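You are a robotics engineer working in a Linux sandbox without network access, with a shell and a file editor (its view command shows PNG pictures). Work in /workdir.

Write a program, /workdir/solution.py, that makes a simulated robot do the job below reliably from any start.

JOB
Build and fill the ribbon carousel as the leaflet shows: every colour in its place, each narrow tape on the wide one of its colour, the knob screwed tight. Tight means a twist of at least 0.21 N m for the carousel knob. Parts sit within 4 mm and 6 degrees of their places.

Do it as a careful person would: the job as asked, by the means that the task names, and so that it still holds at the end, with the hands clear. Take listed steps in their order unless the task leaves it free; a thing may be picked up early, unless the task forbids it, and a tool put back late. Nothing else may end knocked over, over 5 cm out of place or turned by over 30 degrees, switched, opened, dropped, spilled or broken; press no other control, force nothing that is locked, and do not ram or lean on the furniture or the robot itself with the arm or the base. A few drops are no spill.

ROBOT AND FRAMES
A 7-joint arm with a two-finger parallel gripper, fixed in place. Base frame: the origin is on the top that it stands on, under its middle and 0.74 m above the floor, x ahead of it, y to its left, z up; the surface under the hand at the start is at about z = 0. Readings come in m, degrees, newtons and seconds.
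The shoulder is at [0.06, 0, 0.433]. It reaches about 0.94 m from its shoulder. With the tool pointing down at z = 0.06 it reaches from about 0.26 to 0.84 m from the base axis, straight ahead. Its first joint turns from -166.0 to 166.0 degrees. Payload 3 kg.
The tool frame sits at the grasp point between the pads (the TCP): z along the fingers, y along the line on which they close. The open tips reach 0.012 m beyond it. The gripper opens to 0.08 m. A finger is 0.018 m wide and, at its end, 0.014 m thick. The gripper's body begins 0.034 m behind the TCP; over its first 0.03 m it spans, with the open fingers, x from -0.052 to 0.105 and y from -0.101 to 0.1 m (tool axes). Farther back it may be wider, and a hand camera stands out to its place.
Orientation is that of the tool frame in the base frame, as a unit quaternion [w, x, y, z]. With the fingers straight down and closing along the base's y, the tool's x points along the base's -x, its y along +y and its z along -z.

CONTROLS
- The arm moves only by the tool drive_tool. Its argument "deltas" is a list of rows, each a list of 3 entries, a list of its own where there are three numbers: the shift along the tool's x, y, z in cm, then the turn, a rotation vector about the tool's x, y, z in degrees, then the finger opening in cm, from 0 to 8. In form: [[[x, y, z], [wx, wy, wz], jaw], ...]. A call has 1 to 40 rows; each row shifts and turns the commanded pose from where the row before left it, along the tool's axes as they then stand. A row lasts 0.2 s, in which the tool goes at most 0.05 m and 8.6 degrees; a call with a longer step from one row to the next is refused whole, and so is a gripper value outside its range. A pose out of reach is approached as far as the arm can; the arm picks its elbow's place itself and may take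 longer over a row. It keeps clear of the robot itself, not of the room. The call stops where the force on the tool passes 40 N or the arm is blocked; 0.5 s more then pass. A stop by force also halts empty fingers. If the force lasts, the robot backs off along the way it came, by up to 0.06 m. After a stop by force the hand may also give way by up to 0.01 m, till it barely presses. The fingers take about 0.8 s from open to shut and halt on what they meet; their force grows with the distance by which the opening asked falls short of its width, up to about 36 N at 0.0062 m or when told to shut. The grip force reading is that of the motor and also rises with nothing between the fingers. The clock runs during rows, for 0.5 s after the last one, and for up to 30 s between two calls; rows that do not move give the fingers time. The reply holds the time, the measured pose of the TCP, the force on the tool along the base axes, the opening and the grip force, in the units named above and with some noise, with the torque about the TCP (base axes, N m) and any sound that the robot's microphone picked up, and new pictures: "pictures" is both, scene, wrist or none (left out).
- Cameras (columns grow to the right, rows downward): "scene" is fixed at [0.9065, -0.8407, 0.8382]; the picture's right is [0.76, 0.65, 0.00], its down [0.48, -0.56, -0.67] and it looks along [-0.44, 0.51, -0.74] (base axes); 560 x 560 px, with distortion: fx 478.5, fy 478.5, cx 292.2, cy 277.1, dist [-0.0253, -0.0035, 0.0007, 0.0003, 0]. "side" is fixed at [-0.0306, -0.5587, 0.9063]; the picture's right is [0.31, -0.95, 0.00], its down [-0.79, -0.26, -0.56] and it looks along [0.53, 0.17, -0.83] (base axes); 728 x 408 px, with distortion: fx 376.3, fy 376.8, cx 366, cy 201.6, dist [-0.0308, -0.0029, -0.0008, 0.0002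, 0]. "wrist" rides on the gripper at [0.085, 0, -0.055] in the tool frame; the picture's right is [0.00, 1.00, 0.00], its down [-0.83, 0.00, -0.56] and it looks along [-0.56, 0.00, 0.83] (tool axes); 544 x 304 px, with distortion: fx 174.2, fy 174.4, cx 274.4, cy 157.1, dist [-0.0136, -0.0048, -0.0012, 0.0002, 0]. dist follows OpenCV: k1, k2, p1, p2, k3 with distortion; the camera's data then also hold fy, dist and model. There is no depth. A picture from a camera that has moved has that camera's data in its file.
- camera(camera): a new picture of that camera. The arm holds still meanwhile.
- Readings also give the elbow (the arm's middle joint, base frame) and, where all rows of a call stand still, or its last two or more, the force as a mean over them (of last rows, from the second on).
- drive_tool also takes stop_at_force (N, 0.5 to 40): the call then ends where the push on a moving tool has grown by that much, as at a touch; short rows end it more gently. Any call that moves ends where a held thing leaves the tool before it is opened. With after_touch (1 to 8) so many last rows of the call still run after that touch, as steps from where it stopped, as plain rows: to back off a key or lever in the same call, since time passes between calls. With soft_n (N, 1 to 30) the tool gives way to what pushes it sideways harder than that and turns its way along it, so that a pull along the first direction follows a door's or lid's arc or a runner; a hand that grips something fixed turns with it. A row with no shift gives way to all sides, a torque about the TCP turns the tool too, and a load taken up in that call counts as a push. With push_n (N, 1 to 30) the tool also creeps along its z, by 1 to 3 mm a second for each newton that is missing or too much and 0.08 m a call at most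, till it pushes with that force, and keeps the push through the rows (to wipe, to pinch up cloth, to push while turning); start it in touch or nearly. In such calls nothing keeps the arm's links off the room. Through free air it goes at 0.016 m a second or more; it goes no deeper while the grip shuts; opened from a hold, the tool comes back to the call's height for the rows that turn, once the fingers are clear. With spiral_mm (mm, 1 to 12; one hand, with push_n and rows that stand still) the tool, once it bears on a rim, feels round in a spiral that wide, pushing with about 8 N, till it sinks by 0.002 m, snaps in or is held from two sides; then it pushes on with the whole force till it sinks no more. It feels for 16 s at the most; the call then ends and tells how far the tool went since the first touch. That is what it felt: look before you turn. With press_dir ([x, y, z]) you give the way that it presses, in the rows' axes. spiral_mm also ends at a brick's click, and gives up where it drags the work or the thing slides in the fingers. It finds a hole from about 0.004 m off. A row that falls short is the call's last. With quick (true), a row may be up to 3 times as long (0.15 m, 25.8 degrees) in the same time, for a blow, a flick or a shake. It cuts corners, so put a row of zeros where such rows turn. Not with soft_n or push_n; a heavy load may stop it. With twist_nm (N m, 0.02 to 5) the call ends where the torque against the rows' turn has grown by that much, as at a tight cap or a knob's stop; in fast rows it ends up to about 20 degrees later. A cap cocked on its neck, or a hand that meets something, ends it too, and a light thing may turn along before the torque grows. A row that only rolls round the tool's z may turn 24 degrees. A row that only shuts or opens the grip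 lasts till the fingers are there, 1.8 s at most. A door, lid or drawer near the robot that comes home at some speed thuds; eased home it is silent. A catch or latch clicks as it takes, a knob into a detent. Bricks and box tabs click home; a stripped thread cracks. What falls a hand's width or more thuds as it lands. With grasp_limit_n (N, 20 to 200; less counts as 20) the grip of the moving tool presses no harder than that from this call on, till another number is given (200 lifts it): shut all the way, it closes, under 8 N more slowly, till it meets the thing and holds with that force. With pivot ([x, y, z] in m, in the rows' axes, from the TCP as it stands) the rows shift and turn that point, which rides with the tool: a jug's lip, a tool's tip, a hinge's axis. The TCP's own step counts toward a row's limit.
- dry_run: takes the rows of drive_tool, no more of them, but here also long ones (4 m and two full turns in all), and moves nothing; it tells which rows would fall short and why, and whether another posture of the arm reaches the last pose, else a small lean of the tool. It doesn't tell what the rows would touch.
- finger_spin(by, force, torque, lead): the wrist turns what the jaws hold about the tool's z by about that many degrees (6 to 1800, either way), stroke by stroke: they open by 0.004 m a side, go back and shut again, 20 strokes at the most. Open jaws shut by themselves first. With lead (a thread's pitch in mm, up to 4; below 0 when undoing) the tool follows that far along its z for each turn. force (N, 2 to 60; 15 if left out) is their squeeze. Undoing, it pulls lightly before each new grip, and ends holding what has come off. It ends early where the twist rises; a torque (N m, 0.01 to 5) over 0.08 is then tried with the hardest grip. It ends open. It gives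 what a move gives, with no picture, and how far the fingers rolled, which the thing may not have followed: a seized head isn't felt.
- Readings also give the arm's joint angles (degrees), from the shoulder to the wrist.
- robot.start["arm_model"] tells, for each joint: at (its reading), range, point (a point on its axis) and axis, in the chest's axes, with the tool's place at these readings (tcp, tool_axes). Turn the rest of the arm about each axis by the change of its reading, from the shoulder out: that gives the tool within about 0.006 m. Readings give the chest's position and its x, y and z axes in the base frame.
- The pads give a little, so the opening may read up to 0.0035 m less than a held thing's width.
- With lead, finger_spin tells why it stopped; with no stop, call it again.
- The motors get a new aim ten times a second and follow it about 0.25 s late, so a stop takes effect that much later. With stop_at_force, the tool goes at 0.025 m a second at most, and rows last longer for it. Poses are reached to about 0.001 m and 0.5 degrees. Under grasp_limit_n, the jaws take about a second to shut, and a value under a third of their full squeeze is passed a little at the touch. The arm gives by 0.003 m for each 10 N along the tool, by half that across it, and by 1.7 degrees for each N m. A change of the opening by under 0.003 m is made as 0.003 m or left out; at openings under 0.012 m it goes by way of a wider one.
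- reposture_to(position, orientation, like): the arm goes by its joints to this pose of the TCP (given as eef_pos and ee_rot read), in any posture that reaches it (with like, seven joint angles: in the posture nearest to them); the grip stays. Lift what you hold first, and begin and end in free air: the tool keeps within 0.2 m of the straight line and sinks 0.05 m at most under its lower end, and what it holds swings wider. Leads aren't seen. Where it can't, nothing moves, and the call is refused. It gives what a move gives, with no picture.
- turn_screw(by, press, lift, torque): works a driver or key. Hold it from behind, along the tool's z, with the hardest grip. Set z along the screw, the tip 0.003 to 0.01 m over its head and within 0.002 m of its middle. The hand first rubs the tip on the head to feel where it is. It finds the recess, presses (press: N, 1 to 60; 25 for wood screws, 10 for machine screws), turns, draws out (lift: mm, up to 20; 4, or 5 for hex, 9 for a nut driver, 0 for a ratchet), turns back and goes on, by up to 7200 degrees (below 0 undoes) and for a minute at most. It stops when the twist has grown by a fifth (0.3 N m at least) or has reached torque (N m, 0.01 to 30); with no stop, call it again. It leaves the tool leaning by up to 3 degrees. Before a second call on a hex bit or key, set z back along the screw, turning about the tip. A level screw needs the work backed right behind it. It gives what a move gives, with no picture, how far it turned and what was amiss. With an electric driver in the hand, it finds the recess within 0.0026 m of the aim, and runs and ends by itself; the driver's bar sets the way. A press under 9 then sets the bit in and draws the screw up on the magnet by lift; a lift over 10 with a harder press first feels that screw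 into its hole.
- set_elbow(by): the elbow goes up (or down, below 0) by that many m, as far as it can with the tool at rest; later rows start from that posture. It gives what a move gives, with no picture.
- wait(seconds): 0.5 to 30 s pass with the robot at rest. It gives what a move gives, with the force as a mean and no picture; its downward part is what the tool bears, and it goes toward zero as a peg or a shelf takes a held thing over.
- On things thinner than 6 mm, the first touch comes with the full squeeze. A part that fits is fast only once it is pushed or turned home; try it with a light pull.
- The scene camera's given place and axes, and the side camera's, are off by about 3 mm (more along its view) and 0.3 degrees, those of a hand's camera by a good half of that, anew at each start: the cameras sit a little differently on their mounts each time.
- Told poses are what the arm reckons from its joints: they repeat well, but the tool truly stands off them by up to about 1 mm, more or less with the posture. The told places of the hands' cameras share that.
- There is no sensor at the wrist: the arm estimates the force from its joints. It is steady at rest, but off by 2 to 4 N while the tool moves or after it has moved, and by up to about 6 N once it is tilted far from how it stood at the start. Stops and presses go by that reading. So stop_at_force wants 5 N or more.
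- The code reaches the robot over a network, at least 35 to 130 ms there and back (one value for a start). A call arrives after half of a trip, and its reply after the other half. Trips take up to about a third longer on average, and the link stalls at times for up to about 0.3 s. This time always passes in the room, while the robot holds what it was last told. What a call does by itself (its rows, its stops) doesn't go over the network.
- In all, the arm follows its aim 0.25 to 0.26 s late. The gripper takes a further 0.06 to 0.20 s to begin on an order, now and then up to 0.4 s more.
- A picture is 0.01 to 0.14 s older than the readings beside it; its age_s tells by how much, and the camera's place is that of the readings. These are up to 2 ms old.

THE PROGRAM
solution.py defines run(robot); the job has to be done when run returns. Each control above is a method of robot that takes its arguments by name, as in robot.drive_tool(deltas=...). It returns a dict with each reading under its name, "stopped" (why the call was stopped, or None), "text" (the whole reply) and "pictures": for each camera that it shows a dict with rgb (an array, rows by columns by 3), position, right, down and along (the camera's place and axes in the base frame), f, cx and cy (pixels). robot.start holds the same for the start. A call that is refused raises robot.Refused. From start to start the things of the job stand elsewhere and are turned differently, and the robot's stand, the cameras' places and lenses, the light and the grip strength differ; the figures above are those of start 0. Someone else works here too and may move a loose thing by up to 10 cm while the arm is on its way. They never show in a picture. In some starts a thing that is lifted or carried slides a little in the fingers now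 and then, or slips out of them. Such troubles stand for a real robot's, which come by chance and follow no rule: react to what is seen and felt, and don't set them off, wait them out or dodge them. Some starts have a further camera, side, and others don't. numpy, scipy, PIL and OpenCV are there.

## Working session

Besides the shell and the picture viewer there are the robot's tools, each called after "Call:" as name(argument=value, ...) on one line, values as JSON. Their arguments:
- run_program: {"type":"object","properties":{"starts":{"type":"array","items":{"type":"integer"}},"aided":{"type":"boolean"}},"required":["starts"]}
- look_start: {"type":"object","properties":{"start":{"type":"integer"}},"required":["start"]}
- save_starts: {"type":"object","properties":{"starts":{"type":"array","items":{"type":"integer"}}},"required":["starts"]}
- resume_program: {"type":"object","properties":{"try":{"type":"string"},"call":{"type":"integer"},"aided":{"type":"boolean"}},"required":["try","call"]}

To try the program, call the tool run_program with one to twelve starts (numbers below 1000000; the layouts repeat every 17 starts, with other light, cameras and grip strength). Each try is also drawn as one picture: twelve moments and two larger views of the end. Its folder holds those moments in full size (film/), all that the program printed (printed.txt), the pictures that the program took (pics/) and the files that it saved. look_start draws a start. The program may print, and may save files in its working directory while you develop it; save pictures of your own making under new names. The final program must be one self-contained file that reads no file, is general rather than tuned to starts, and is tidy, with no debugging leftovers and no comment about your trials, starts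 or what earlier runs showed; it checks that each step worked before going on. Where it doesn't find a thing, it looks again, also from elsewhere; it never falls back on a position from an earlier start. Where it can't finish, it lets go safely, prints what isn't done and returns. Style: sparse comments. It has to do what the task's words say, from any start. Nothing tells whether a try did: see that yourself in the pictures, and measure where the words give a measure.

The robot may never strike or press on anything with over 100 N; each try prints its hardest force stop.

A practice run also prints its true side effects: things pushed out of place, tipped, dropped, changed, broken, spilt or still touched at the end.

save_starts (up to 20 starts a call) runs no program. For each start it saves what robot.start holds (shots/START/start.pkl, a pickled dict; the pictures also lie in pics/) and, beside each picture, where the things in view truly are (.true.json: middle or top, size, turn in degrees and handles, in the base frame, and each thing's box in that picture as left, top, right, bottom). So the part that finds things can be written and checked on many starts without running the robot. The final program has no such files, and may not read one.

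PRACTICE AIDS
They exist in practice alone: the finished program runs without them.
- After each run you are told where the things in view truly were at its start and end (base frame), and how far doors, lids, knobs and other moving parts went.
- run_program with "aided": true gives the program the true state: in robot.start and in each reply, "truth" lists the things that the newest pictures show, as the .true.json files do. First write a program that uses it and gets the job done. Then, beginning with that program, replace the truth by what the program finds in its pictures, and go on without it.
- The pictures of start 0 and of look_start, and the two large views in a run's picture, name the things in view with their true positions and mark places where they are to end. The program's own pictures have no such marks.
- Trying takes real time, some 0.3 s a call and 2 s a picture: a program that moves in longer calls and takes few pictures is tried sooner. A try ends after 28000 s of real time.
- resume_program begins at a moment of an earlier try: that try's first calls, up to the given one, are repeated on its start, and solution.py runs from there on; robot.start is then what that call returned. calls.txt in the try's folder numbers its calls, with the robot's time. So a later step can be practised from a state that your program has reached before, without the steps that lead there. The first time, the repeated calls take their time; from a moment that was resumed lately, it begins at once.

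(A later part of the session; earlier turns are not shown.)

```bash
cd /workdir && cat src/b_see.py src/z_debug.py
```

```text
# ---------------------------------------------------------------- seeing

# hue, its tolerance, least saturation
PAINTS = {"red": (348, 16, 0.38), "orange": (27, 12, 0.5), "teal": (182, 18, 0.28), "purple": (268, 24, 0.25),
          "pink": (333, 18, 0.26), "yellow": (50, 11, 0.4), "green": (136, 26, 0.24), "blue": (211, 16, 0.28)}
OPPONENT = np.float32([[1 / 3, 0.8, 0.4], [1 / 3, -0.8, 0.4], [1 / 3, 0, -0.8]])
RAY_STEPS = np.r_[1.2, 2.4, 4:40:2.5, 40:150:5] * MM

Hand = namedtuple("Hand", "pose opening")


def in_fingers(points, opening):
    x, y, z = np.abs(points[..., 0]), np.abs(points[..., 1]) - opening / 2, points[..., 2]
    back = np.maximum(-z - 0.006, 0)
    finger = (x < 0.0115) & (z < 0.0135) & (y > 0.3 * back) & (y < 0.0155 + 0.5 * back)
    return finger | ((z < -0.033) & (x < 0.024) & (np.abs(points[..., 1]) < 0.105))


class View:
    """A picture with its camera, and the maps that are drawn from it."""

    def __init__(self, picture, hand=None):
        self.rgb = np.asarray(picture["rgb"])[..., :3].astype(np.float32)
        u, _, v = np.linalg.svd(np.array([picture["right"], picture["down"], picture["along"]], float))
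        self.told = self.camera = Pose(picture["position"], (u @ v).T)
        self.f = np.array([picture["f"], picture.get("fy", picture["f"])])
        self.centre = np.array([picture["cx"], picture["cy"]])
        self.dist = np.array(picture.get("dist", np.zeros(5)), float)
        self.hand, self.gain, self.maps, self.known = hand, np.ones(3, np.float32), {}, []
        self.colour = cv2.GaussianBlur(self.rgb, (0, 0), 0.7) @ OPPONENT

    def correct(self, mount, gain):
        self.camera, self.gain, self.maps = self.told @ mount, np.float32(gain), {}
        return self

    def project(self, points):
        local = self.camera.local(points)
        depth = np.maximum(local[..., 2], 1e-3)
        x, y = np.clip(local[..., 0] / depth, -2, 2), np.clip(local[..., 1] / depth, -2, 2)
        k1, k2, p1, p2 = self.dist[:4]
        r2 = x * x + y * y
        bend = 1 + k1 * r2 + k2 * r2 * r2
        return np.stack([x * bend + 2 * p1 * x * y + p2 * (r2 + 2 * x * x),
                         y * bend + p1 * (r2 + 2 * y * y) + 2 * p2 * x * y], -1) * self.f + self.centre

    def frames(self, pixels, border=2):
        height, width = self.rgb.shape[:2]
        return ((pixels > border) & (pixels < (width - 1 - border, height - 1 - border))).all(-1)

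    def pixel_size(self, point):
        return max(self.camera.local(point)[2], 0.02) / self.f[0]

    @staticmethod
    def read(image, pixels):
        shape = pixels.shape[:-1]
        if not pixels.size:
            return np.zeros(shape + image.shape[2:], np.float32)
        grid = np.float32(pixels).reshape(-1, shape[-1], 2)
        rows = [cv2.remap(image, grid[i:i + 30000], None, cv2.INTER_LINEAR) for i in range(0, len(grid), 30000)]
        return np.concatenate(rows).reshape(shape + image.shape[2:])

    def lines(self, blur):
        """Strength and doubled direction of the colour edges."""
        if 0 not in self.maps:
            gx, gy = (cv2.Sobel(self.colour, cv2.CV_32F, dx, 1 - dx, scale=1 / 8) for dx in (1, 0))
            xx, yy, xy = (gx * gx).sum(2), (gy * gy).sum(2), (gx * gy).sum(2)
            floor = (0.035 * (cv2.GaussianBlur(self.colour[..., 0], (0, 0), 3) + 30)) ** 2
            self.maps[0] = np.dstack([xx - yy, 2 * xy]) / (xx + yy + floor)[..., None]
        if blur not in self.maps:
            self.maps[blur] = cv2.GaussianBlur(self.maps[0], (0, 0), blur)
        return self.maps[blur]

    def paint(self, name):
        """How well each pixel goes with a paint, from 0 to 1."""
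        if name not in self.maps:
            if "hsv" not in self.maps:
                balanced = cv2.GaussianBlur(self.rgb, (0, 0), 0.8) * self.gain / 255
                self.maps["hsv"] = cv2.split(cv2.cvtColor(balanced, cv2.COLOR_RGB2HSV))
            hue, saturation, value = self.maps["hsv"]

            def off(middle):
                return np.abs((hue - middle + 180) % 360 - 180)

            def around(image):
                return cv2.medianBlur(np.uint8(np.clip(image * 200, 0, 255)), 51) / np.float32(200)

            if name in PAINTS:
                middle, width, least = PAINTS[name]
                match = ramp(off(middle), 1.6 * width, 0.8 * width) * ramp(saturation, least - 0.08, least + 0.06)
            elif name == "wood":
                # The mat has nearly the same hue, but less yellow in it.
                yellow = saturation * ramp(hue, 0, 60) * (hue < 60)
                mat = np.clip(np.percentile(np.append(yellow[(off(31) < 20) & (saturation > 0.12)], 0.1), 35), 0.06, 0.13)
                match = (ramp(off(31), 16, 8) * ramp(yellow - mat, 0.035, 0.085)
                         * ramp(yellow - np.minimum(around(yellow), mat + 0.05), 0.02, 0.06))
            elif name == "white":
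                match = ramp(saturation, 0.35, 0.2) * ramp(value / (around(value) + 0.02), 0.7, 1.2)
            else:
                match = ramp(off(22), 30, 18) * ramp(saturation, 0.3, 0.46) * ramp(value / (around(value) + 0.02), 1.15, 0.85)
            self.maps[name] = np.float32(match)
        return self.maps[name]

    def clutter(self):
        """How far edges of all directions meet around each pixel."""
        field = self.lines(0)
        return 4 * (cv2.GaussianBlur(np.linalg.norm(field, axis=2), (0, 0), 3) - np.linalg.norm(self.lines(3), axis=2))

    def uncovered(self, things, paint=None):
        """0 for pixels that show a finger or one of the things (given a paint: one that bears it), else 1."""
        mask = np.ones(self.rgb.shape[:2], np.float32)
        hulls = [(pose(body.skin()), paint) for shape, pose in things for body in shape.bodies]
        if self.hand:
            outline = lattice((-0.011, 0.011), self.hand.opening / 2 + np.array([0, 0.018]), (-0.04, 0.013))
            hulls += [(self.hand.pose(outline * (1, side, 1)), None) for side in (1, -1)]
        for points, paint in hulls:
            points = points[self.camera.local(points)[:, 2] > 0.02]
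            if len(points) > 2:
                hull = cv2.convexHull(np.int32(self.project(points).round()))
                inside = cv2.fillConvexPoly(np.zeros(mask.shape, np.uint8), hull, 1)
                if not paint or cv2.mean(self.paint(paint), inside)[0] > 0.25:
                    mask[inside > 0] = 0
        return cv2.erode(mask, np.ones((5, 5), np.uint8))

    def besides(self, things):
        """A copy of the view in which the edges and the paint of known things don't count."""
        fresh = np.ones(self.rgb.shape[:2], np.float32)
        for shape, pose in things:
            columns, rows = np.int32(self.outline(shape, pose)[1].round()).T
            fresh[rows, columns] = 0
        view = copy.copy(self)
        view.known, view.maps = things, {0: self.lines(0) * cv2.erode(fresh, np.ones((4, 4), np.uint8))[..., None]}
        return view

    def free(self, paint):
        if ("free", paint) not in self.maps:
            self.maps["free", paint] = self.uncovered(self.known, paint)
        return self.maps["free", paint]

    def hidden(self, points, things, margin=0.4 * MM):
        """Which points lie behind the hand or one of the things, given as (shape, pose)."""
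        rays = points[:, None] + unit(self.camera.p - points)[:, None] * RAY_STEPS[:, None]
        behind = np.zeros(len(points), bool)
        for shape, pose in things:
            if np.linalg.norm(rays[:, ::4] - pose(shape.middle), axis=-1).min(initial=1) < shape.size + 0.02:
                behind |= shape.holds(pose.local(rays), margin).any(1)
        if self.hand:
            near = self.camera.p + unit(points - self.camera.p)[:, None] * np.arange(0.05, 0.13, 0.004)[:, None]
            ahead = np.arange(0.05, 0.13, 0.004) < np.linalg.norm(points - self.camera.p, axis=1)[:, None] - 0.002
            behind |= (in_fingers(self.hand.pose.local(near), self.hand.opening) & ahead).any(1)
        return behind

    def outline(self, shape, pose, others=(), spacing=2.5):
        """The shape's visible edge points (its own axes), their pixels and their normals in the picture."""
        step = spacing * self.pixel_size(pose(shape.middle))
        points, tangents = shape.edges(pose.local(self.camera.p), step)
        world = pose(points)
        pixels = self.project(world)
        keep = self.frames(pixels) & ~self.hidden(world, [(shape, pose), *others])
        along = unit(self.project(world + 1e-4 * tangents @ pose.R.T) - pixels)
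        return points[keep], pixels[keep], np.c_[-along[keep, 1], along[keep, 0]]

    def patches(self, shape, pose, others=()):
        """Pixels that should bear the shape's paint, and pixels in and around it that should not."""
        middle = pose(shape.middle)
        frame = swing(Z, unit(middle - self.camera.p))
        across = np.abs(pose.axis @ frame[:, :2])
        if across.max() > 0.3:
            frame = frame @ turn(Z * bearing(pose.axis @ frame[:, :2]))
        sin = min(1.0, np.linalg.norm(across))
        halo = 0.25 * shape.radius + 2 * self.pixel_size(middle)
        half = (shape.height / 2 * sin + shape.radius * math.sqrt(1 - sin * sin) + halo, shape.radius + halo)
        spots = middle + lattice(np.linspace(-1, 1, 15) * half[0], np.linspace(-1, 1, 14) * half[1]) @ frame[:, :2].T
        rays = spots[:, None] + unit(spots - self.camera.p)[:, None] * np.linspace(-1, 1, 36)[:, None] * shape.size
        solid = shape.holds(pose.local(rays))
        hit = solid.any(1)
        first = np.where(hit[:, None], rays[np.arange(len(rays)), solid.argmax(1)], spots)
        painted = hit & (np.hypot(*pose.local(first)[:, :2].T) >= shape.plain)
        pixels = self.project(spots)
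        keep = self.frames(pixels) & ~self.hidden(first, others)
        bare = pixels[keep & ~painted]
        if shape is SLEEVE:
            # Only its lit top looks white; its dark mouth tells it from the white table.
            painted &= first[:, 2] > first[hit, 2].max(initial=0) - 0.007
            if abs(pose.axis @ frame[:, 2]) > 0.5:
                mouth = middle - pose.axis * np.sign(pose.axis @ frame[:, 2]) * shape.height / 2
                bare = np.vstack([bare, np.tile(self.project(mouth), (len(bare), 1))])
        return pixels[keep & painted], bare, (keep & hit).sum() / max(hit.sum(), 1)

    def match(self, shape, paint, pose, shifts=np.zeros((1, 3)), others=(), blur=0):
        """How well edges and paint bear out the pose under each small shift, and how much of it is in sight."""
        _, pixels, normals = self.outline(shape, pose, others, 3.0 if blur else 2.0)
        on, off, share = self.patches(shape, pose, others) if paint else (pixels, None, 1.0)
        if len(pixels) < 8 or not len(on):
            return np.zeros(len(shifts)), 0.0
        middle = pose(shape.middle)
        moves = (self.project(middle + shifts) - self.project(middle))[:, None]
        doubled = np.c_[normals[:, 0] ** 2 - normals[:, 1] ** 2, 2 * normals[:, 0] * normals[:, 1]]
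        score = (self.read(self.lines(blur), pixels + moves) * doubled).sum(2).mean(1)
        if paint:
            telling = self.paint(paint) * self.free(paint) if self.known else self.paint(paint)
            weight = self.read(self.free(paint), on + moves).mean(1) if self.known else 1.0
            tint = self.read(telling, on + moves).mean(1)
            if len(off):
                tint -= weight * self.read(telling, off + moves).mean(1)
            score = (score + tint) / (1 + weight)
        return score, share

    def nearest_edges(self, pixels, normals, reach):
        """Offsets along the normals to the best edge within reach, and weights."""
        steps = np.arange(-reach - 1, reach + 1.01, 0.5)
        line = pixels[:, None] + steps[:, None] * normals[:, None]
        side = np.c_[-normals[:, 1], normals[:, 0]][:, None] * 0.7
        profile = (self.read(self.colour, line + side) + self.read(self.colour, line - side)) / 2
        slope = np.linalg.norm(profile[:, 2:] - profile[:, :-2], axis=2) / (profile[..., 0].mean(1)[:, None] + 30)
        peak = (slope[:, 1:-1] >= slope[:, 2:]) & (slope[:, 1:-1] >= slope[:, :-2])
        best = (np.sqrt(slope[:, 1:-1]) * peak * np.exp(-0.5 * (steps[2:-2] / reach) ** 2)).argmax(1)
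        row = np.arange(len(best))
        a, b, c = (slope[row, best + i] for i in range(3))
        offset = steps[best + 2] + np.clip(0.25 * (a - c) / np.minimum(a - 2 * b + c, -1e-9), -0.3, 0.3)
        return offset, ramp(b, 0.01, 0.08) * peak[row, best]


Slack = namedtuple("Slack", "shift turn frame", defaults=[np.eye(3)])
UPRIGHT = Slack((20, 20, 0.6), (0.2, 0.2, 5))
TILTED = Slack((20, 20, 1), (4, 4, 4))
LOOSE = Slack((20, 20, 4), (12, 12, 12))
FAINT, CLEAR, FAIR, GOOD = 0.25, 0.35, 0.45, 0.55


def adjust(shape, posed, x, views, others, reaches):
    """Draws an outline onto the edges in the views. `posed(x, view)` is its pose; x is in units of its doubt."""
    basis = np.eye(len(x))
    for reach in reaches:
        rows, errors, weights = [], [], []
        for view in views:
            points, pixels, normals = view.outline(shape, posed(x, view), others)
            if len(points) >= 6:
                offset, weight = view.nearest_edges(pixels, normals, reach)
                nudged = [view.project(posed(x + 1e-3 * e, view)(points)) for e in basis]
                rows.append(((np.array(nudged) - pixels) * normals).sum(2).T / 1e-3)
                errors.append(offset)
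                weights.append(weight)
        if not rows:
            break
        J, error, weight = np.vstack(rows), np.concatenate(errors), np.concatenate(weights)
        step = np.zeros(len(x))
        for softness in (1, 0.5, 0.3, 0.3):
            w = weight / (1 + ((error - J @ step) / (softness * reach)) ** 2)
            step = np.linalg.solve(J.T @ (J * w[:, None]) + basis, J.T @ (w * error) - x)
        x = x + step
    return x


def fit(shape, pose, views, slack, others=(), reaches=(3, 2, 1.5, 1.5), prior=None):
    """The pose near the given one that the views bear out best; the slack is in mm and degrees."""
    prior = prior or pose
    scale = np.r_[np.array(slack.shift) * MM, slack.turn]
    pivot = prior(shape.middle)

    def posed(x, _=None):
        R = turn(slack.frame @ (x * scale)[3:]) @ prior.R
        return Pose(pivot + slack.frame @ (x * scale)[:3] - R @ shape.middle, R)

    x = np.r_[(pose(shape.middle) - pivot) @ slack.frame, rotvec(pose.R @ prior.R.T) @ slack.frame] / scale
    return posed(adjust(shape, posed, x, views, others, reaches))


def calibrate(shape, pose, views):
    """How the wrist camera sits off its told place, and the true pose of an upright shape seen from several sides."""
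    def mount(x):
        return Pose(x[:3] * 2 * MM, turn(x[3:6] * 0.3))

    def placed(x):
        return Pose(pose.p + x[6:9] * (20, 20, 0.1) * MM, turn(Z * x[9] * 5) @ pose.R)

    def posed(x, view):
        return view.told @ mount(x).inverse() @ view.told.inverse() @ placed(x)

    x = adjust(shape, posed, np.zeros(10), views, (), (5, 4, 3, 2, 1.5, 1.5))
    return mount(x), placed(x)


def rate(shape, paint, pose, views, others=()):
    """Mean match over the views, or None where too little of the shape is in sight."""
    scores, shares = zip(*(view.match(shape, paint, pose, others=others) for view in views))
    if max(shares) < 0.35:
        return None
    return float(np.average([s[0] for s in scores], weights=np.square(shares)))


def scan(shape, paint, poses, views, half, step, others=()):
    """Best level shift of each pose within a square; gives (score, pose), the best first."""
    shifts = lattice(span(half, step), span(half, step), [0.0])
    found = []
    for pose in poses:
        total, weight = np.zeros(len(shifts)), 0.0
        for view in views:
            if view.frames(view.project(pose(shape.middle)), -10):
                score, share = view.match(shape, paint, pose, shifts, others, blur=1.0)
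                total, weight = total + score * share, weight + share
        if weight > 0.25:
            found.append((total.max() / max(weight, 0.6), pose.shifted(shifts[total.argmax()])))
    return sorted(found, key=lambda item: -item[0])



LOG = []


def debug(*a):
    def short(x):
        if isinstance(x, np.ndarray):
            return np.round(x, 4 if np.abs(x).max() < 0.95 and x.size == 3 and x[2] > 0.005 and abs(x[0]) > 0.1 else 2).tolist()
        return round(float(x), 3) if isinstance(x, (float, np.floating)) else x
    with open("log.txt", "a") as f:
        print(*map(short, a), file=f)


def _slim(view):
    return dict(rgb=np.uint8(view.rgb), told=(view.told.p, view.told.R), camera=(view.camera.p, view.camera.R), f=view.f,
                centre=view.centre, dist=view.dist, gain=view.gain,
                hand=view.hand and (view.hand.pose.p, view.hand.pose.R, view.hand.opening))


def _state(job):
    t = lambda p: p and (p.p, p.R)
    b = job.bench
    return dict(truth=job.robot.truth, base=t(b.base), mat=t(b.mat), leaflet=t(b.leaflet), rack=t(b.rack),
                parts=[(t(p.pose), p.mounted, p.racked) for p in b.parts],
                held=job.held and (b.parts.index(job.held.part), t(job.held.pose)))


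def keep(part, what, view, job):
    import pickle
    LOG.append(0)
    with open("shots.pkl", "ab") as f:
        pickle.dump((part.name, what, [_slim(view)], _state(job)), f)


def keep_survey(views, job, part=None):
    import pickle
    with open("shots.pkl", "ab") as f:
        pickle.dump((part.name if part else "all", "survey", [_slim(v) for v in views], {**_state(job), "last": part and part.last}), f)


class Counted:
    def __init__(self, robot):
        import pickle, os
        self.robot, self.start, self.Refused, self.calls, self.time = robot, dict(robot.start), robot.Refused, 0, 0.0
        self.saved, self.truth = None, None
        if robot.start.get("time", 1) > 0.5:
            self.saved = pickle.load(open("/workdir/resume.pkl", "rb"))
            self.calls = self.saved["calls"]
            self.start = {**self.saved["start"], **{k: v for k, v in robot.start.items() if k != "pictures"}}
            self.first = self.saved["start"]
        else:
            self.first = {k: v for k, v in self.start.items()}

    def __getattr__(self, name):
        def call(**k):
            self.calls += 1
            reply = getattr(self.robot, name)(**k)
            self.time = reply.get("time", self.time)
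            self.truth = reply.get("truth") or self.truth
            if "passed its limit" in (reply.get("stopped") or ""):
                debug("FORCE40", name, self.calls, {x: y for x, y in k.items() if x != "deltas"})
            return reply
        return call


def checkpoint(job, tag):
    import pickle
    a, t = job.arm, lambda p: (p.p, p.R)
    debug(f"== {tag} call {job.robot.calls} t {job.robot.time}")
    with open("marks.pkl", "ab") as f:
        pickle.dump(dict(tag=tag, calls=job.robot.calls, state=_state(job), mount=t(a.mount), gain=a.gain, aim=t(a.aim), jaw=a.jaw,
                         lens=t(a.lens), last=[p.last for p in job.bench.parts], start=None if "first" in LOG else job.robot.first), f)
    LOG.append("first")


def resume(job):
    s = job.robot.saved
    if not s:
        return False
    P = lambda t: t and Pose(*t)
    a, b = job.arm, job.bench
    a.chain = Chain(s["start"])
    job.planner.chain = a.chain
    a.mount, a.gain, a.aim, a.jaw, a.lens = P(s["mount"]), s["gain"], P(s["aim"]), s["jaw"], P(s["lens"])
    job.planner.shunned = []
    b.base, b.mat, b.leaflet, b.rack = (P(s["state"][k]) for k in ("base", "mat", "leaflet", "rack"))
    for p, (po, m, r), last in zip(b.parts, s["state"]["parts"], s["last"]):
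        p.pose, p.mounted, p.racked, p.last = P(po), m, r, last
    return True


DROPS = {}


def mishap(job, part):
    import zlib
    a = job.arm
    rng = np.random.default_rng(zlib.crc32((part.name + str(SALT) + str(np.round(job.robot.first["eef_pos"], 3))).encode()))
    chance = DROPS.get(part.name.split()[0], DROPS.get(part.name.split()[-1], 0))
    if part.name in LOG or rng.random() >= chance:
        return
    LOG.append(part.name)
    way = (job.bench.base.p - a.aim.p) * (1, 1, 0)
    far = max(0.0, min(rng.uniform(-0.05, 0.16), np.linalg.norm(way) - 0.05 - (0.2 if part.shape is DECK else 0)))
    up = min(far, 0.06)
    tilt = 0 if part.shape is DECK or rng.random() < 0.6 else 25
    a.move(Pose(a.aim.p + Z * (up + 0.015 * (tilt > 0)), a.aim.R @ turn(Y * -tilt)))
    a.move(a.aim.shifted(unit(way) * far * 0.7))
    debug("DROP", part.name, far, tilt, a.aim.p)
    a.jaw = part.jaw
    a.move(a.aim.shifted(unit(way) * far * 0.3 + Z * 0.003), pace=0.012)
    a.grip(0)
    job.check_hold()


SALT = 0
STOP_AFTER = None
```

```bash
cd /workdir && cat src/d_arm.py src/e_plan.py
```

```text
# ---------------------------------------------------------------- the arm

DOWN = np.diag([-1.0, 1.0, -1.0])
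SKEW = np.array([np.cross(np.eye(3), axis) for axis in np.eye(3)])


def tool_down(place, heading):
    """The tool pointing straight down, its camera toward the heading."""
    return Pose(place, turn(Z * (heading + 180)) @ DOWN)


class Chain:
    """The arm's joints, from the model that the robot gives of itself. Angles are in degrees."""

    def __init__(self, start):
        model = start["arm_model"]
        chest = Pose(start["chest position"], np.array(start["chest axes"]).T)
        u, _, v = np.linalg.svd(np.array(model["tool_axes"]).T)
        self.tool = chest @ Pose(model["tcp"], u @ v)
        self.at = np.array(model["at"], float)
        self.low, self.high = np.array(model["range"], float).T
        self.points, self.axes = chest(model["point"]), unit(np.array(model["axis"]) @ chest.R.T)
        self.skew = np.tensordot(self.axes, SKEW, 1)
        self.shoulder, elbow, self.wrist = self.points[1], self.points[3], self.tool.local(self.points[5])
        self.reach = np.linalg.norm(elbow - self.shoulder) + np.linalg.norm(self.points[5] - elbow)

    def forward(self, joints):
        """The tool's pose, and a point and the direction of each joint's axis."""
        a = np.radians(joints - self.at)[:, None, None]
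        turns = np.eye(3) + np.sin(a) * self.skew + (1 - np.cos(a)) * (self.skew @ self.skew)
        R, p, points, axes = np.eye(3), np.zeros(3), [], []
        for point, axis, spin in zip(self.points, self.axes, turns):
            points.append(R @ point + p)
            axes.append(R @ axis)
            R = R @ spin
            p = points[-1] - R @ point
        return Pose(p, R) @ self.tool, np.array(points), np.array(axes)

    def strain(self, joints):
        """How awkward a posture is: near a limit, stretched out, or with the elbow to one side."""
        room = np.minimum(joints - self.low, self.high - joints)
        return float(np.sum(ramp(room, 20, 0) ** 2) + ramp(joints[3], 55, 30) ** 2
                     + (joints[2] / 60) ** 2 + (joints[4] / 120) ** 2)

    def solve(self, pose, seed=None):
        """Joint angles for a pose of the tool, or None."""
        out = pose(Z * self.wrist[2]) - self.shoulder
        along, across = out @ pose.axis, np.linalg.norm(np.cross(out, pose.axis))
        if math.hypot(along, across - np.hypot(*self.wrist[:2])) > self.reach - MM:
            return None
        if seed is None:
            stretch = ramp(np.hypot(*out[:2]), 0.25, 0.8)
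            roll = (bearing(out) - bearing(-pose.R[:, 0]) - self.low[6] + 16) % 360 + self.low[6] - 16
            seed = np.array([bearing(out), 10 + 55 * stretch, 0, 155 - 85 * stretch, 0, 15 + 30 * stretch, roll])
        low, high = self.low + (5, 5, 5, 28, 5, 5, 7), self.high - (5, 5, 5, 2, 5, 5, 7)
        joints = np.clip(seed, low, high)
        for _ in range(25):
            tool, points, axes = self.forward(joints)
            error = np.r_[pose.p - tool.p, 0.2 * np.radians(rotvec(pose.R @ tool.R.T))]
            if np.linalg.norm(error) < 0.2 * MM:
                return joints
            J = np.radians(np.c_[np.cross(axes, tool.p - points), 0.2 * axes].T)
            ease = np.array([1, 1, 0.1, 1, 0.3, 1, 1])
            for _ in range(2):
                step = ease * (J.T @ np.linalg.solve((J * ease) @ J.T + 1e-9 * np.eye(6), error))
                ease = np.where((joints + step < low) & (joints <= low) | (joints + step > high) & (joints >= high),
                                1e-6, ease)
            joints = np.clip(joints + step * min(1, 25 / np.abs(step).max()), low, high)
        return None


class Arm:
    """Drives the robot and keeps track of the pose that it was last told."""

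    def __init__(self, robot):
        self.robot, self.chain = robot, Chain(robot.start)
        self.note(robot.start)
        self.aim, self.jaw = self.pose, self.opening
        self.lens = self.pose.inverse() @ View(robot.start["pictures"]["wrist"]).told
        self.mount, self.gain = Pose(), np.ones(3)

    def note(self, reply):
        self.pose = Pose(reply["eef_pos"], Rotation.from_quat(np.roll(reply["ee_rot"], -1)).as_matrix())
        self.joints, self.opening = np.array(reply["joint angles"], float), reply["opening"]
        return reply

    def at(self, pose, shift=4 * MM, spin=3):
        return alike(self.pose, pose, shift, spin)

    def drive(self, rows, **options):
        return self.note(self.robot.drive_tool(deltas=[[[*map(float, shift * 100)], [*map(float, spin)], self.jaw * 100]
                                                       for shift, spin in rows], **options))

    def move(self, *goals, pace=0.03, **options):
        """Straight lines through the goals; true if the last was reached."""
        rows, here = [], self.aim
        for goal in goals:
            shift, spin = goal.p - here.p, rotvec(here.R.T @ goal.R)
            count = 1 + int(max(np.linalg.norm(shift) / pace, np.linalg.norm(spin) / 8))
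            rows += [(shift @ here.R @ turn(spin * i / count) / count, spin / count) for i in range(count)]
            start, here = here, goal
        reply = self.drive(rows, **options)
        if not reply["stopped"] and self.at(here, 8 * MM):
            self.aim = here.shifted((self.pose.p - here.p) * (0.25 if self.at(here, 2.5 * MM) else 1))
            if not self.at(here, 2.5 * MM): debug("   OFF", (self.pose.p - here.p) * 1000)
            return True
        if "as much as" not in (reply["stopped"] or ""): debug("   SHORT", (self.pose.p - here.p) * 1000, reply["stopped"], self.joints.round(), reply["text"][-300:] if not reply["stopped"] else "")
        way = unit(here.p - start.p)
        on_line = Pose(start.p + way * (way @ (self.pose.p - start.p)), here.R)
        self.aim = on_line if self.at(on_line, 2.5 * MM) else self.pose
        return False

    def swing_to(self, pose, joints):
        """Goes by the joints to a pose in a given posture; true if it got there."""
        try:
            reply = self.note(self.robot.reposture_to(
                position=pose.p.tolist(), like=joints.tolist(),
                orientation=np.roll(Rotation.from_matrix(pose.R).as_quat(), 1).tolist()))
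        except self.robot.Refused as refusal:
            debug("refused", refusal)
            return False
        self.aim = pose if self.at(pose) else self.pose
        return self.at(pose) and not reply["stopped"]

    def feel_in(self, force):
        """Presses down and feels round for the way in."""
        reply = self.drive([(np.zeros(3), np.zeros(3))] * 2, push_n=force, spiral_mm=3, press_dir=(-Z @ self.aim.R).tolist())
        debug("  spiral", reply["stopped"])
        self.aim = self.pose

    def grip(self, opening, **options):
        self.jaw = float(np.clip(opening, 0, 0.08))
        reply = self.drive([(np.zeros(3), np.zeros(3))], **options)
        if not opening: debug("  force", reply["finger_force"])

    def spin(self, by, lead):
        """Turns what is between the fingers, stroke by stroke; true if it resisted."""
        reply = self.note(self.robot.finger_spin(by=by, force=15, torque=0.2, lead=lead))
        debug("  spin", reply["stopped"], reply["text"][-60:].replace("\n", " "))
        self.aim, self.jaw = self.pose, self.opening if by > 0 else 0.0
        return bool(reply["stopped"])

    def wring(self, torque):
        """Grips, turns clockwise by one stroke and opens again; true if the twist rose by the torque."""
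        start, opening = self.aim, self.jaw
        self.grip(0, grasp_limit_n=25)
        reply = self.drive([(np.zeros(3), Z * 2.0)] * 12, **({"twist_nm": float(torque)} if torque else {}))
        debug("  wring", torque, reply["stopped"], reply["ft_torque"], reply["finger_force"])
        self.aim = self.pose
        self.grip(opening, grasp_limit_n=200)
        self.move(start)
        return bool(reply["stopped"])

    def look(self):
        view = View(self.robot.camera(camera="wrist")["pictures"]["wrist"])
        view.hand = Hand(view.told @ self.lens.inverse(), self.opening)
        return view.correct(self.mount, self.gain)

# ---------------------------------------------------------------- planning

# Boxes of the hand for y >= 0, in mm of the tool frame; the finger's count from its pad.
FINGER = np.array([[(-9.5, 0, -8), (9.5, 15, 12)], [(-10.5, 0, -20), (10.5, 21, -8)],
                   [(-10.5, 0, -34), (10.5, 27, -20)]]) * MM
PALM = np.array([[(-22, -1, -50), (22, 102, -34)], [(-31, -1, -110), (31, 102, -50)],
                 [(-52, -1, -110), (-20, 17, -56)], [(20, -1, -100), (70, 16, -50)],
                 [(68, -1, -80), (108, 16, -40)], [(-50, -1, -260), (50, 50, -110)]]) * MM
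CORNERS = lattice((0, 1), (0, 1), (0, 1))
# Balls that fill the arm's links, in mm: along a joint's axis, along the next one's, radius.
FOREARM = np.array([(0, 80, 55), (-60, 88, 38), (-110, 80, 38), (-160, 55, 45), (-210, 10, 60), (0, 0, 55)]) * MM
WRIST = np.array([(0, -140, 50), (0, -85, 50)]) * MM
COLUMN = np.array([(-260, 0, 70), (-200, 0, 62), (-140, 0, 62), (-80, 0, 62), (0, -65, 63), (0, 0, 63), (0, 65, 63)]) * MM
BUILT = Shape([Lathe([(88, 0), (88, 106)]), Lathe([(16, 106), (16, 160)])], 88, 160)
STAND_OFF = 0.075
BERTH = 0.02
# What it costs to stand a part on the mat before it can be mounted, and to lay it elsewhere first.
DETOUR, LONG_DETOUR = 6, 20

Held = namedtuple("Held", "part pose")
Plan = namedtuple("Plan", "cost tool ready joints target", defaults=[None])


def hand_boxes(opening):
    boxes = np.concatenate([FINGER + Y * opening / 2, PALM])
    boxes[len(FINGER):, 0, 1] = -boxes[len(FINGER):, 1, 1]
    return boxes


def room(tool, opening, cloud, held=None, enough=0.03):
    """Least distance from the hand, and what it holds, to a cloud of points."""
    points = tool.local(cloud)
    points = points[(np.abs(points[:, :2]) < 0.11 + enough).all(1)]
    least = enough
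    if held:
        shape = held.part.shape
        own = held.pose.local(points)
        least = shape.distance(own[np.linalg.norm(own - shape.middle, axis=1) < shape.size + enough]).min(initial=least)
    points[:, 1] = np.abs(points[:, 1])
    points = points[points[:, 2] < 0.012 + enough]
    for low, high in hand_boxes(opening):
        least = np.linalg.norm(np.maximum(np.maximum(low - points, points - high), 0), axis=1).min(initial=least)
    return least


def cheapest(options, assess):
    """The best plan among (least cost, option) pairs; `assess` gives a plan with the further cost, or None."""
    best = None
    for cost, option in sorted(options, key=lambda item: item[0]):
        if best and cost >= best.cost - 0.05:
            break
        plan = assess(option, best.cost - cost if best else np.inf)
        if plan and (not best or cost + plan.cost < best.cost):
            best = plan._replace(cost=cost + plan.cost)
    return best


class Planner:
    """Chooses grasps, places and ways that keep the hand and the arm off everything on the bench."""

    def __init__(self, bench, arm):
        self.bench, self.arm, self.chain = bench, arm, arm.chain
        self.shunned = []

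    def headroom(self, tool, opening):
        boxes = hand_boxes(opening)
        corners = (boxes[:, None, 0] + CORNERS * (boxes[:, None, 1] - boxes[:, None, 0])).reshape(-1, 3)
        corners = tool(np.vstack([corners, corners * (1, -1, 1)]))
        return (corners[:, 2] - MAT_TOP * (self.bench.overhang(corners) < 0.004)).min()

    def arm_room(self, joints, awkward=False):
        """Least distance from the forearm and the wrist to the leaflet, the carousel, the kit and the robot's column.
        For an awkward reach, the margin to the leaflet is given up."""
        _, points, axes = self.chain.forward(joints)
        balls = np.vstack([points[5] + FOREARM[:, :2] @ axes[4:6], points[6] + WRIST[:, :2] @ axes[5:7]])
        column = points[0] + COLUMN[:, :2] @ axes[:2]
        gaps = [LEAFLET.distance(self.bench.leaflet.local(balls)) + (0.02 if awkward else -0.01),
                BUILT.distance(self.bench.base.local(balls)), balls[:, 2] - 0.06,
                (np.linalg.norm(balls[:, None] - column, axis=2) - COLUMN[:, 2]).min(1)]
        return (np.min(gaps, axis=0) - np.r_[FOREARM[:, 2], WRIST[:, 2]]).min()

    def postures(self, tool, ready, awkward=False):
        """Plan for working at `tool`, coming from `ready`; None if the arm can't do both in one posture."""
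        there = self.chain.solve(tool)
        joints = None if there is None else self.chain.solve(ready, there)
        if joints is None or np.abs(joints - there).max() > 50:
            return None
        free = min(self.arm_room(posture, awkward) for posture in (there, joints))
        if free < 0.014:
            return None
        failures = sum(alike(ready, pose, 0.035, 25) for pose in self.shunned)
        cost = np.abs(joints - self.arm.joints).max() / 500 + 2 * ramp(free, 0.04, 0.014) + 5 * failures
        return Plan(cost + max(map(self.chain.strain, (there, joints))), tool, ready, joints)

    def holds(self, part, awkward):
        """Ways to take a part by its sides, as (cost, tool pose). The awkward ones are many more, and askew."""
        shape, pose = part.shape, part.pose
        lying = abs(pose.axis[2]) < 0.6
        leans = np.array([30, 35, 40, 45, 55, 62, 68, 75, 90] if lying else [0, 10, 18, 25, 30, 35, 40, 46, 52])
        spins = np.array([0, 20, -20, 180, 200, 160]) if lying else np.arange(0, 360, 10)
        drops = np.array([0, -4, 4, 9, 0.45 * shape.height / MM] if lying else [0]) * MM
        ways = lattice(spins, (*leans, *-leans[leans > 0]), drops[drops < part.grip - 0.004], [0])
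        if awkward:
            ways = np.repeat(ways, 2 if lying else 12, 0)
            ways += np.random.default_rng(0).uniform(-1, 1, ways.shape) * (5, 3, 0, 11)
        for axis in (pose.axis, -pose.axis) if part.reversible else (pose.axis,):
            level = unit(np.cross(Z, axis)) if abs(axis[2]) < 0.995 else unit(np.cross(axis, X))
            for spin, lean, drop, skew in ways:
                closing = turn(axis * spin) @ level
                ahead = turn(closing * lean) @ -axis
                closing, ahead = np.array([closing, ahead]) @ turn(np.cross(closing, ahead) * skew).T
                if ahead[2] > -0.4:
                    continue
                tool = Pose(pose(shape.middle) + axis * (part.grip - drop - shape.height / 2),
                            np.c_[np.cross(closing, ahead), closing, ahead])
                least = max((self.headroom(tool, part.jaw) - 1.3 * MM) / ahead[2], 0)
                # The pads must reach past a lying part's axis, else they squeeze it out.
                most = 12 + (9 * abs(ahead @ axis) - 3) / math.sin(math.radians(abs(lean))) if lying else 7
                for back in np.arange(least / MM, 13 if shape is DECK else most, 1.5 if lying and shape is DOWEL else 5 if lying else 3):
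                    cost = abs(lean) / 15 + back / 3 + abs(drop) / 0.006 + abs(skew) / 5 + 4 * abs(closing[2]) * lying
                    # Seen along the rack, the dowels hide each other.
                    cost += 2 * ramp(abs(closing @ pose.R[:, 1]), 0.6, 0.95) * part.racked
                    yield cost, tool.shifted(-ahead * back * MM)

    def grasp(self, part, like=None, despite=(), awkward=False):
        """The best way to take a part, with what it will cost to mount it from that hold; awkward ways come last."""
        cloud = self.bench.cloud(part, *despite, near=part.pose.p)
        own = part.pose(part.shape.skin)
        onward = {}

        def assess(tool, budget):
            if self.headroom(tool, part.jaw) < MM or room(tool, part.jaw, own) < 3 * MM:
                return None
            free = min(room(tool.shifted(-tool.axis * back), part.jaw, cloud) for back in (0, 0.02, 0.045))
            cost = 5 * ramp(free, 0.013, 0.002) ** 2
            if free < 1.5 * MM or cost > budget:
                return None
            plan = self.postures(tool, tool.shifted(-tool.axis * STAND_OFF), awkward)
            if plan is None or plan.cost + cost > budget:
                return None
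            held = in_hand(part, tool)
            key = tuple(np.round(np.r_[held.pose.p / 0.002, held.pose.R[:, ::2].ravel() * 12]))
            if key not in onward:
                mounting = self.berth(held, self.bench.seat(part), part.entry)
                detour = DETOUR if self.settled(held) else LONG_DETOUR
                onward[key] = min(mounting.cost, detour) if mounting else detour
            return plan._replace(cost=plan.cost + cost + onward[key])

        def change(tool):
            return 1.5 * ramp(np.linalg.norm(rotvec(tool.R @ like.R.T)), 3, 10) if like else 0.0

        plan = cheapest([(cost + change(tool), tool) for cost, tool in self.holds(part, awkward)], assess)
        return plan if plan or awkward else self.grasp(part, like, despite, awkward=True)

    def berth(self, held, target, entry, like=None):
        """The best way to bring the held part down onto a target pose."""
        part = held.part
        mounting = np.allclose(target.p, self.bench.seat(part).p, atol=0.005)
        if mounting and part.shape is KNOB and angle(held.pose.axis, -Z) > 4:
            return None
        cloud = self.bench.cloud(part, near=target.p)
        drop = fall(held) * mounting

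        def assess(tool, budget):
            free = room(tool.shifted(Z * drop), part.width + 0.008, cloud) + 0.006 * (drop > 0)
            cost = 4 * ramp(free, 0.012, 0.002) ** 2
            if free < 2 * MM or cost > budget or self.headroom(tool, part.width) < 0.5 * MM:
                return None
            plan = self.postures(tool, tool.shifted(Z * (entry + BERTH)))
            return plan and plan._replace(cost=plan.cost + cost, target=target)

        options = []
        for heading in range(0, 360, 90 if part.shape is DECK and mounting else 10):
            tool = Pose(target.p, target.R @ turn(Z * heading)) @ held.pose.inverse()
            outward = unit(tool.R[:2, 0]) @ unit((target.p - self.bench.base.p)[:2]) if part.seat[:2].any() else 1.0
            change = 1.5 * ramp(np.linalg.norm(rotvec(tool.R @ like.R.T)), 6, 12) if like else 0.0
            options.append((0.3 * (1 - outward) + change, tool))
        return cheapest(options, assess)

    def settled(self, held):
        """The hold with the part as it stands once let go on the mat, or None if the hand can't stand it there.
        From a slanting hold it may be set on its edge, leaning by up to half of what would tip it over."""
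        shape, side = held.part.shape, np.sign(held.pose.axis[0])
        foot = shape.bodies[0].r[0]
        most = math.degrees(math.atan2(foot, shape.height / 2)) / 2
        for lean in np.clip(angle(held.pose.axis, -Z) - 20, 0, most) * np.array([1, 0.5, 0]):
            edge, R = X * foot * side, turn(Y * lean * side)
            pose = held.pose @ Pose(edge - R @ edge, R)
            clear = self.headroom(self.bench.mat @ pose.inverse(), held.part.width) > MM
            if clear and shape is not DOWEL and angle(pose.axis, -Z) < 56:
                return Held(held.part, pose)
        return None

    def parking(self, held):
        """A plan to put the held part on a free spot of the mat: standing, or else lying where it is better taken."""
        part, shape, mat = held.part, held.part.shape, self.bench.mat
        cloud = self.bench.cloud(part)
        cloud = cloud[cloud[:, 2] < 0.15]
        spots = []
        for place in mat(lattice(span(0.35, 0.025), np.arange(-0.2, 0.09, 0.02), [0.0])):
            free = np.linalg.norm(cloud[:, :2] - place[:2], axis=1).min() - shape.size
            reach = np.linalg.norm((place - self.chain.shoulder)[:2])
            if free > 0.005 and self.bench.overhang(place) < -shape.size:
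                spots.append((3 * ramp(free, 0.08, 0.005) + 20 * max(abs(reach - 0.52) - 0.14, 0)
                              + np.linalg.norm(place - self.arm.pose.p), place))
        spots.sort(key=lambda item: item[0])
        standing = self.settled(held)
        plan = standing and cheapest(spots[:25], lambda place, _: self.berth(standing, Pose(place, mat.R), 0.05))
        if plan:
            return plan

        def assess(target, _):
            trial = copy.copy(part)
            trial.pose = target
            plan = self.berth(held, target, 0.05)
            again = plan and self.grasp(trial)
            return again and plan._replace(cost=max(again.cost - 2 * DETOUR, 0))

        targets = [shape.resting(place, turn(Z * (bearing(self.chain.shoulder - place) + spin)) @ turn(Y * 90), MAT_TOP)
                   for spin in (0, 180, 60, -60, 120, -120) for _, place in spots[:24:6]]
        return cheapest([(i / 3, target) for i, target in enumerate(targets)], assess)

    def vantage(self, place, heading):
        """A free pose with the tool pointing down, as near to the one asked as the arm can manage."""
        cloud = self.bench.cloud()
        inward = unit((self.chain.shoulder - place) * (1, 1, 0))

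        def assess(tool, _):
            return self.postures(tool, tool) if room(tool, self.arm.jaw, cloud) > 0.024 else None

        return cheapest([(abs(spin) / 25 + abs(pull) / 0.05 + up / 0.04,
                          tool_down(place + inward * pull + Z * up, heading + spin))
                         for spin in (0, -20, 20, -45, 45, -90, 90) for pull in (0, 0.04, -0.04, 0.09, -0.09, 0.16, 0.25)
                         for up in (0, 0.04, 0.1)], assess)

    def route(self, goal, held=None):
        """Postures to pass through on the way to the goal posture, or None."""
        cloud = self.bench.cloud(held and held.part)
        opening = max(self.arm.jaw, self.arm.opening)

        def free(joints):
            tool = self.chain.forward(joints)[0]
            low = min(self.headroom(tool, opening), (tool @ held.pose)(held.part.shape.skin)[:, 2].min() if held else 1)
            return min(room(tool, opening, cloud, held), self.arm_room(joints), low / 3)

        def passable(i, j):
            a, b = (self.chain.forward(nodes[k])[0].p for k in (i, j))
            length = np.linalg.norm(a - b) + 0.11 * np.radians(np.abs(nodes[i] - nodes[j]).max())
            shares = np.linspace(0, 1, 3 + int(length / 0.015))[1:-1]
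            for share in sorted(shares, key=lambda s: abs(s - 0.5) % 0.25):
                need = min(0.018, spare[i] - 0.003 + 0.1 * share * length, spare[j] - 0.003 + 0.1 * (1 - share) * length)
                if free(nodes[i] + share * (nodes[j] - nodes[i])) < need:
                    return False
            return True

        nodes = [self.arm.joints, goal]
        spare = list(map(free, nodes))
        if passable(0, 1):
            return [goal]
        for seed in (nodes[0], goal, (nodes[0] + goal) / 2):
            tool = self.chain.forward(seed)[0]
            out = unit((tool.p - self.chain.shoulder) * (1, 1, 0))
            for up, pull in lattice((0.025, 0.06, 0.11, 0.18, 0.27), (0, -0.08, 0.08, 0.2)):
                joints = self.chain.solve(tool.shifted(Z * up + out * pull), seed)
                if joints is not None and np.abs(joints - seed).max() < 70 and free(joints) > 0.02:
                    nodes.append(joints)
                    spare.append(0.021)
        places = np.array([self.chain.forward(joints)[0].p for joints in nodes])
        costs = (0.7 + np.abs(np.array(nodes)[:, None] - nodes).max(2) / 40 + 6 * places[:, 2]
                 + 3 * np.linalg.norm(places[:, None] - places, axis=2))
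        costs[0, 1], checked = np.inf, set()
        while True:
            before = dijkstra(costs, indices=0, return_predecessors=True)[1]
            if before[1] < 0:
                return None
            way = [1]
            while way[0]:
                way.insert(0, before[way[0]])
            for leg in zip(way, way[1:]):
                if leg not in checked and not passable(*leg):
                    costs[leg] = np.inf
                    break
                checked.add(leg)
            else:
                return [nodes[i] for i in way[1:]]


def in_hand(part, tool):
    """How a part sits once the pads have centred and squared it."""
    pose = tool.inverse() @ part.pose
    middle, axis = pose(part.shape.middle) * (1, 0, 1), unit(pose.axis * (1, 0, 1))
    R = swing(pose.axis, axis) @ pose.R
    if part.shape is not DECK:
        axis = -axis if part.reversible and axis[2] > 0 else axis
        R = np.c_[np.cross(Y, axis), Y, axis]
    return Held(part, Pose(middle - R @ part.shape.middle, R))


def fall(held):
    """How far over its seat a part has to be let go, lest the pin that it goes on meets the palm."""
    return max(0.0, (held.pose(Z * held.part.entry)[2] + 0.029) / held.pose.axis[2])
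```

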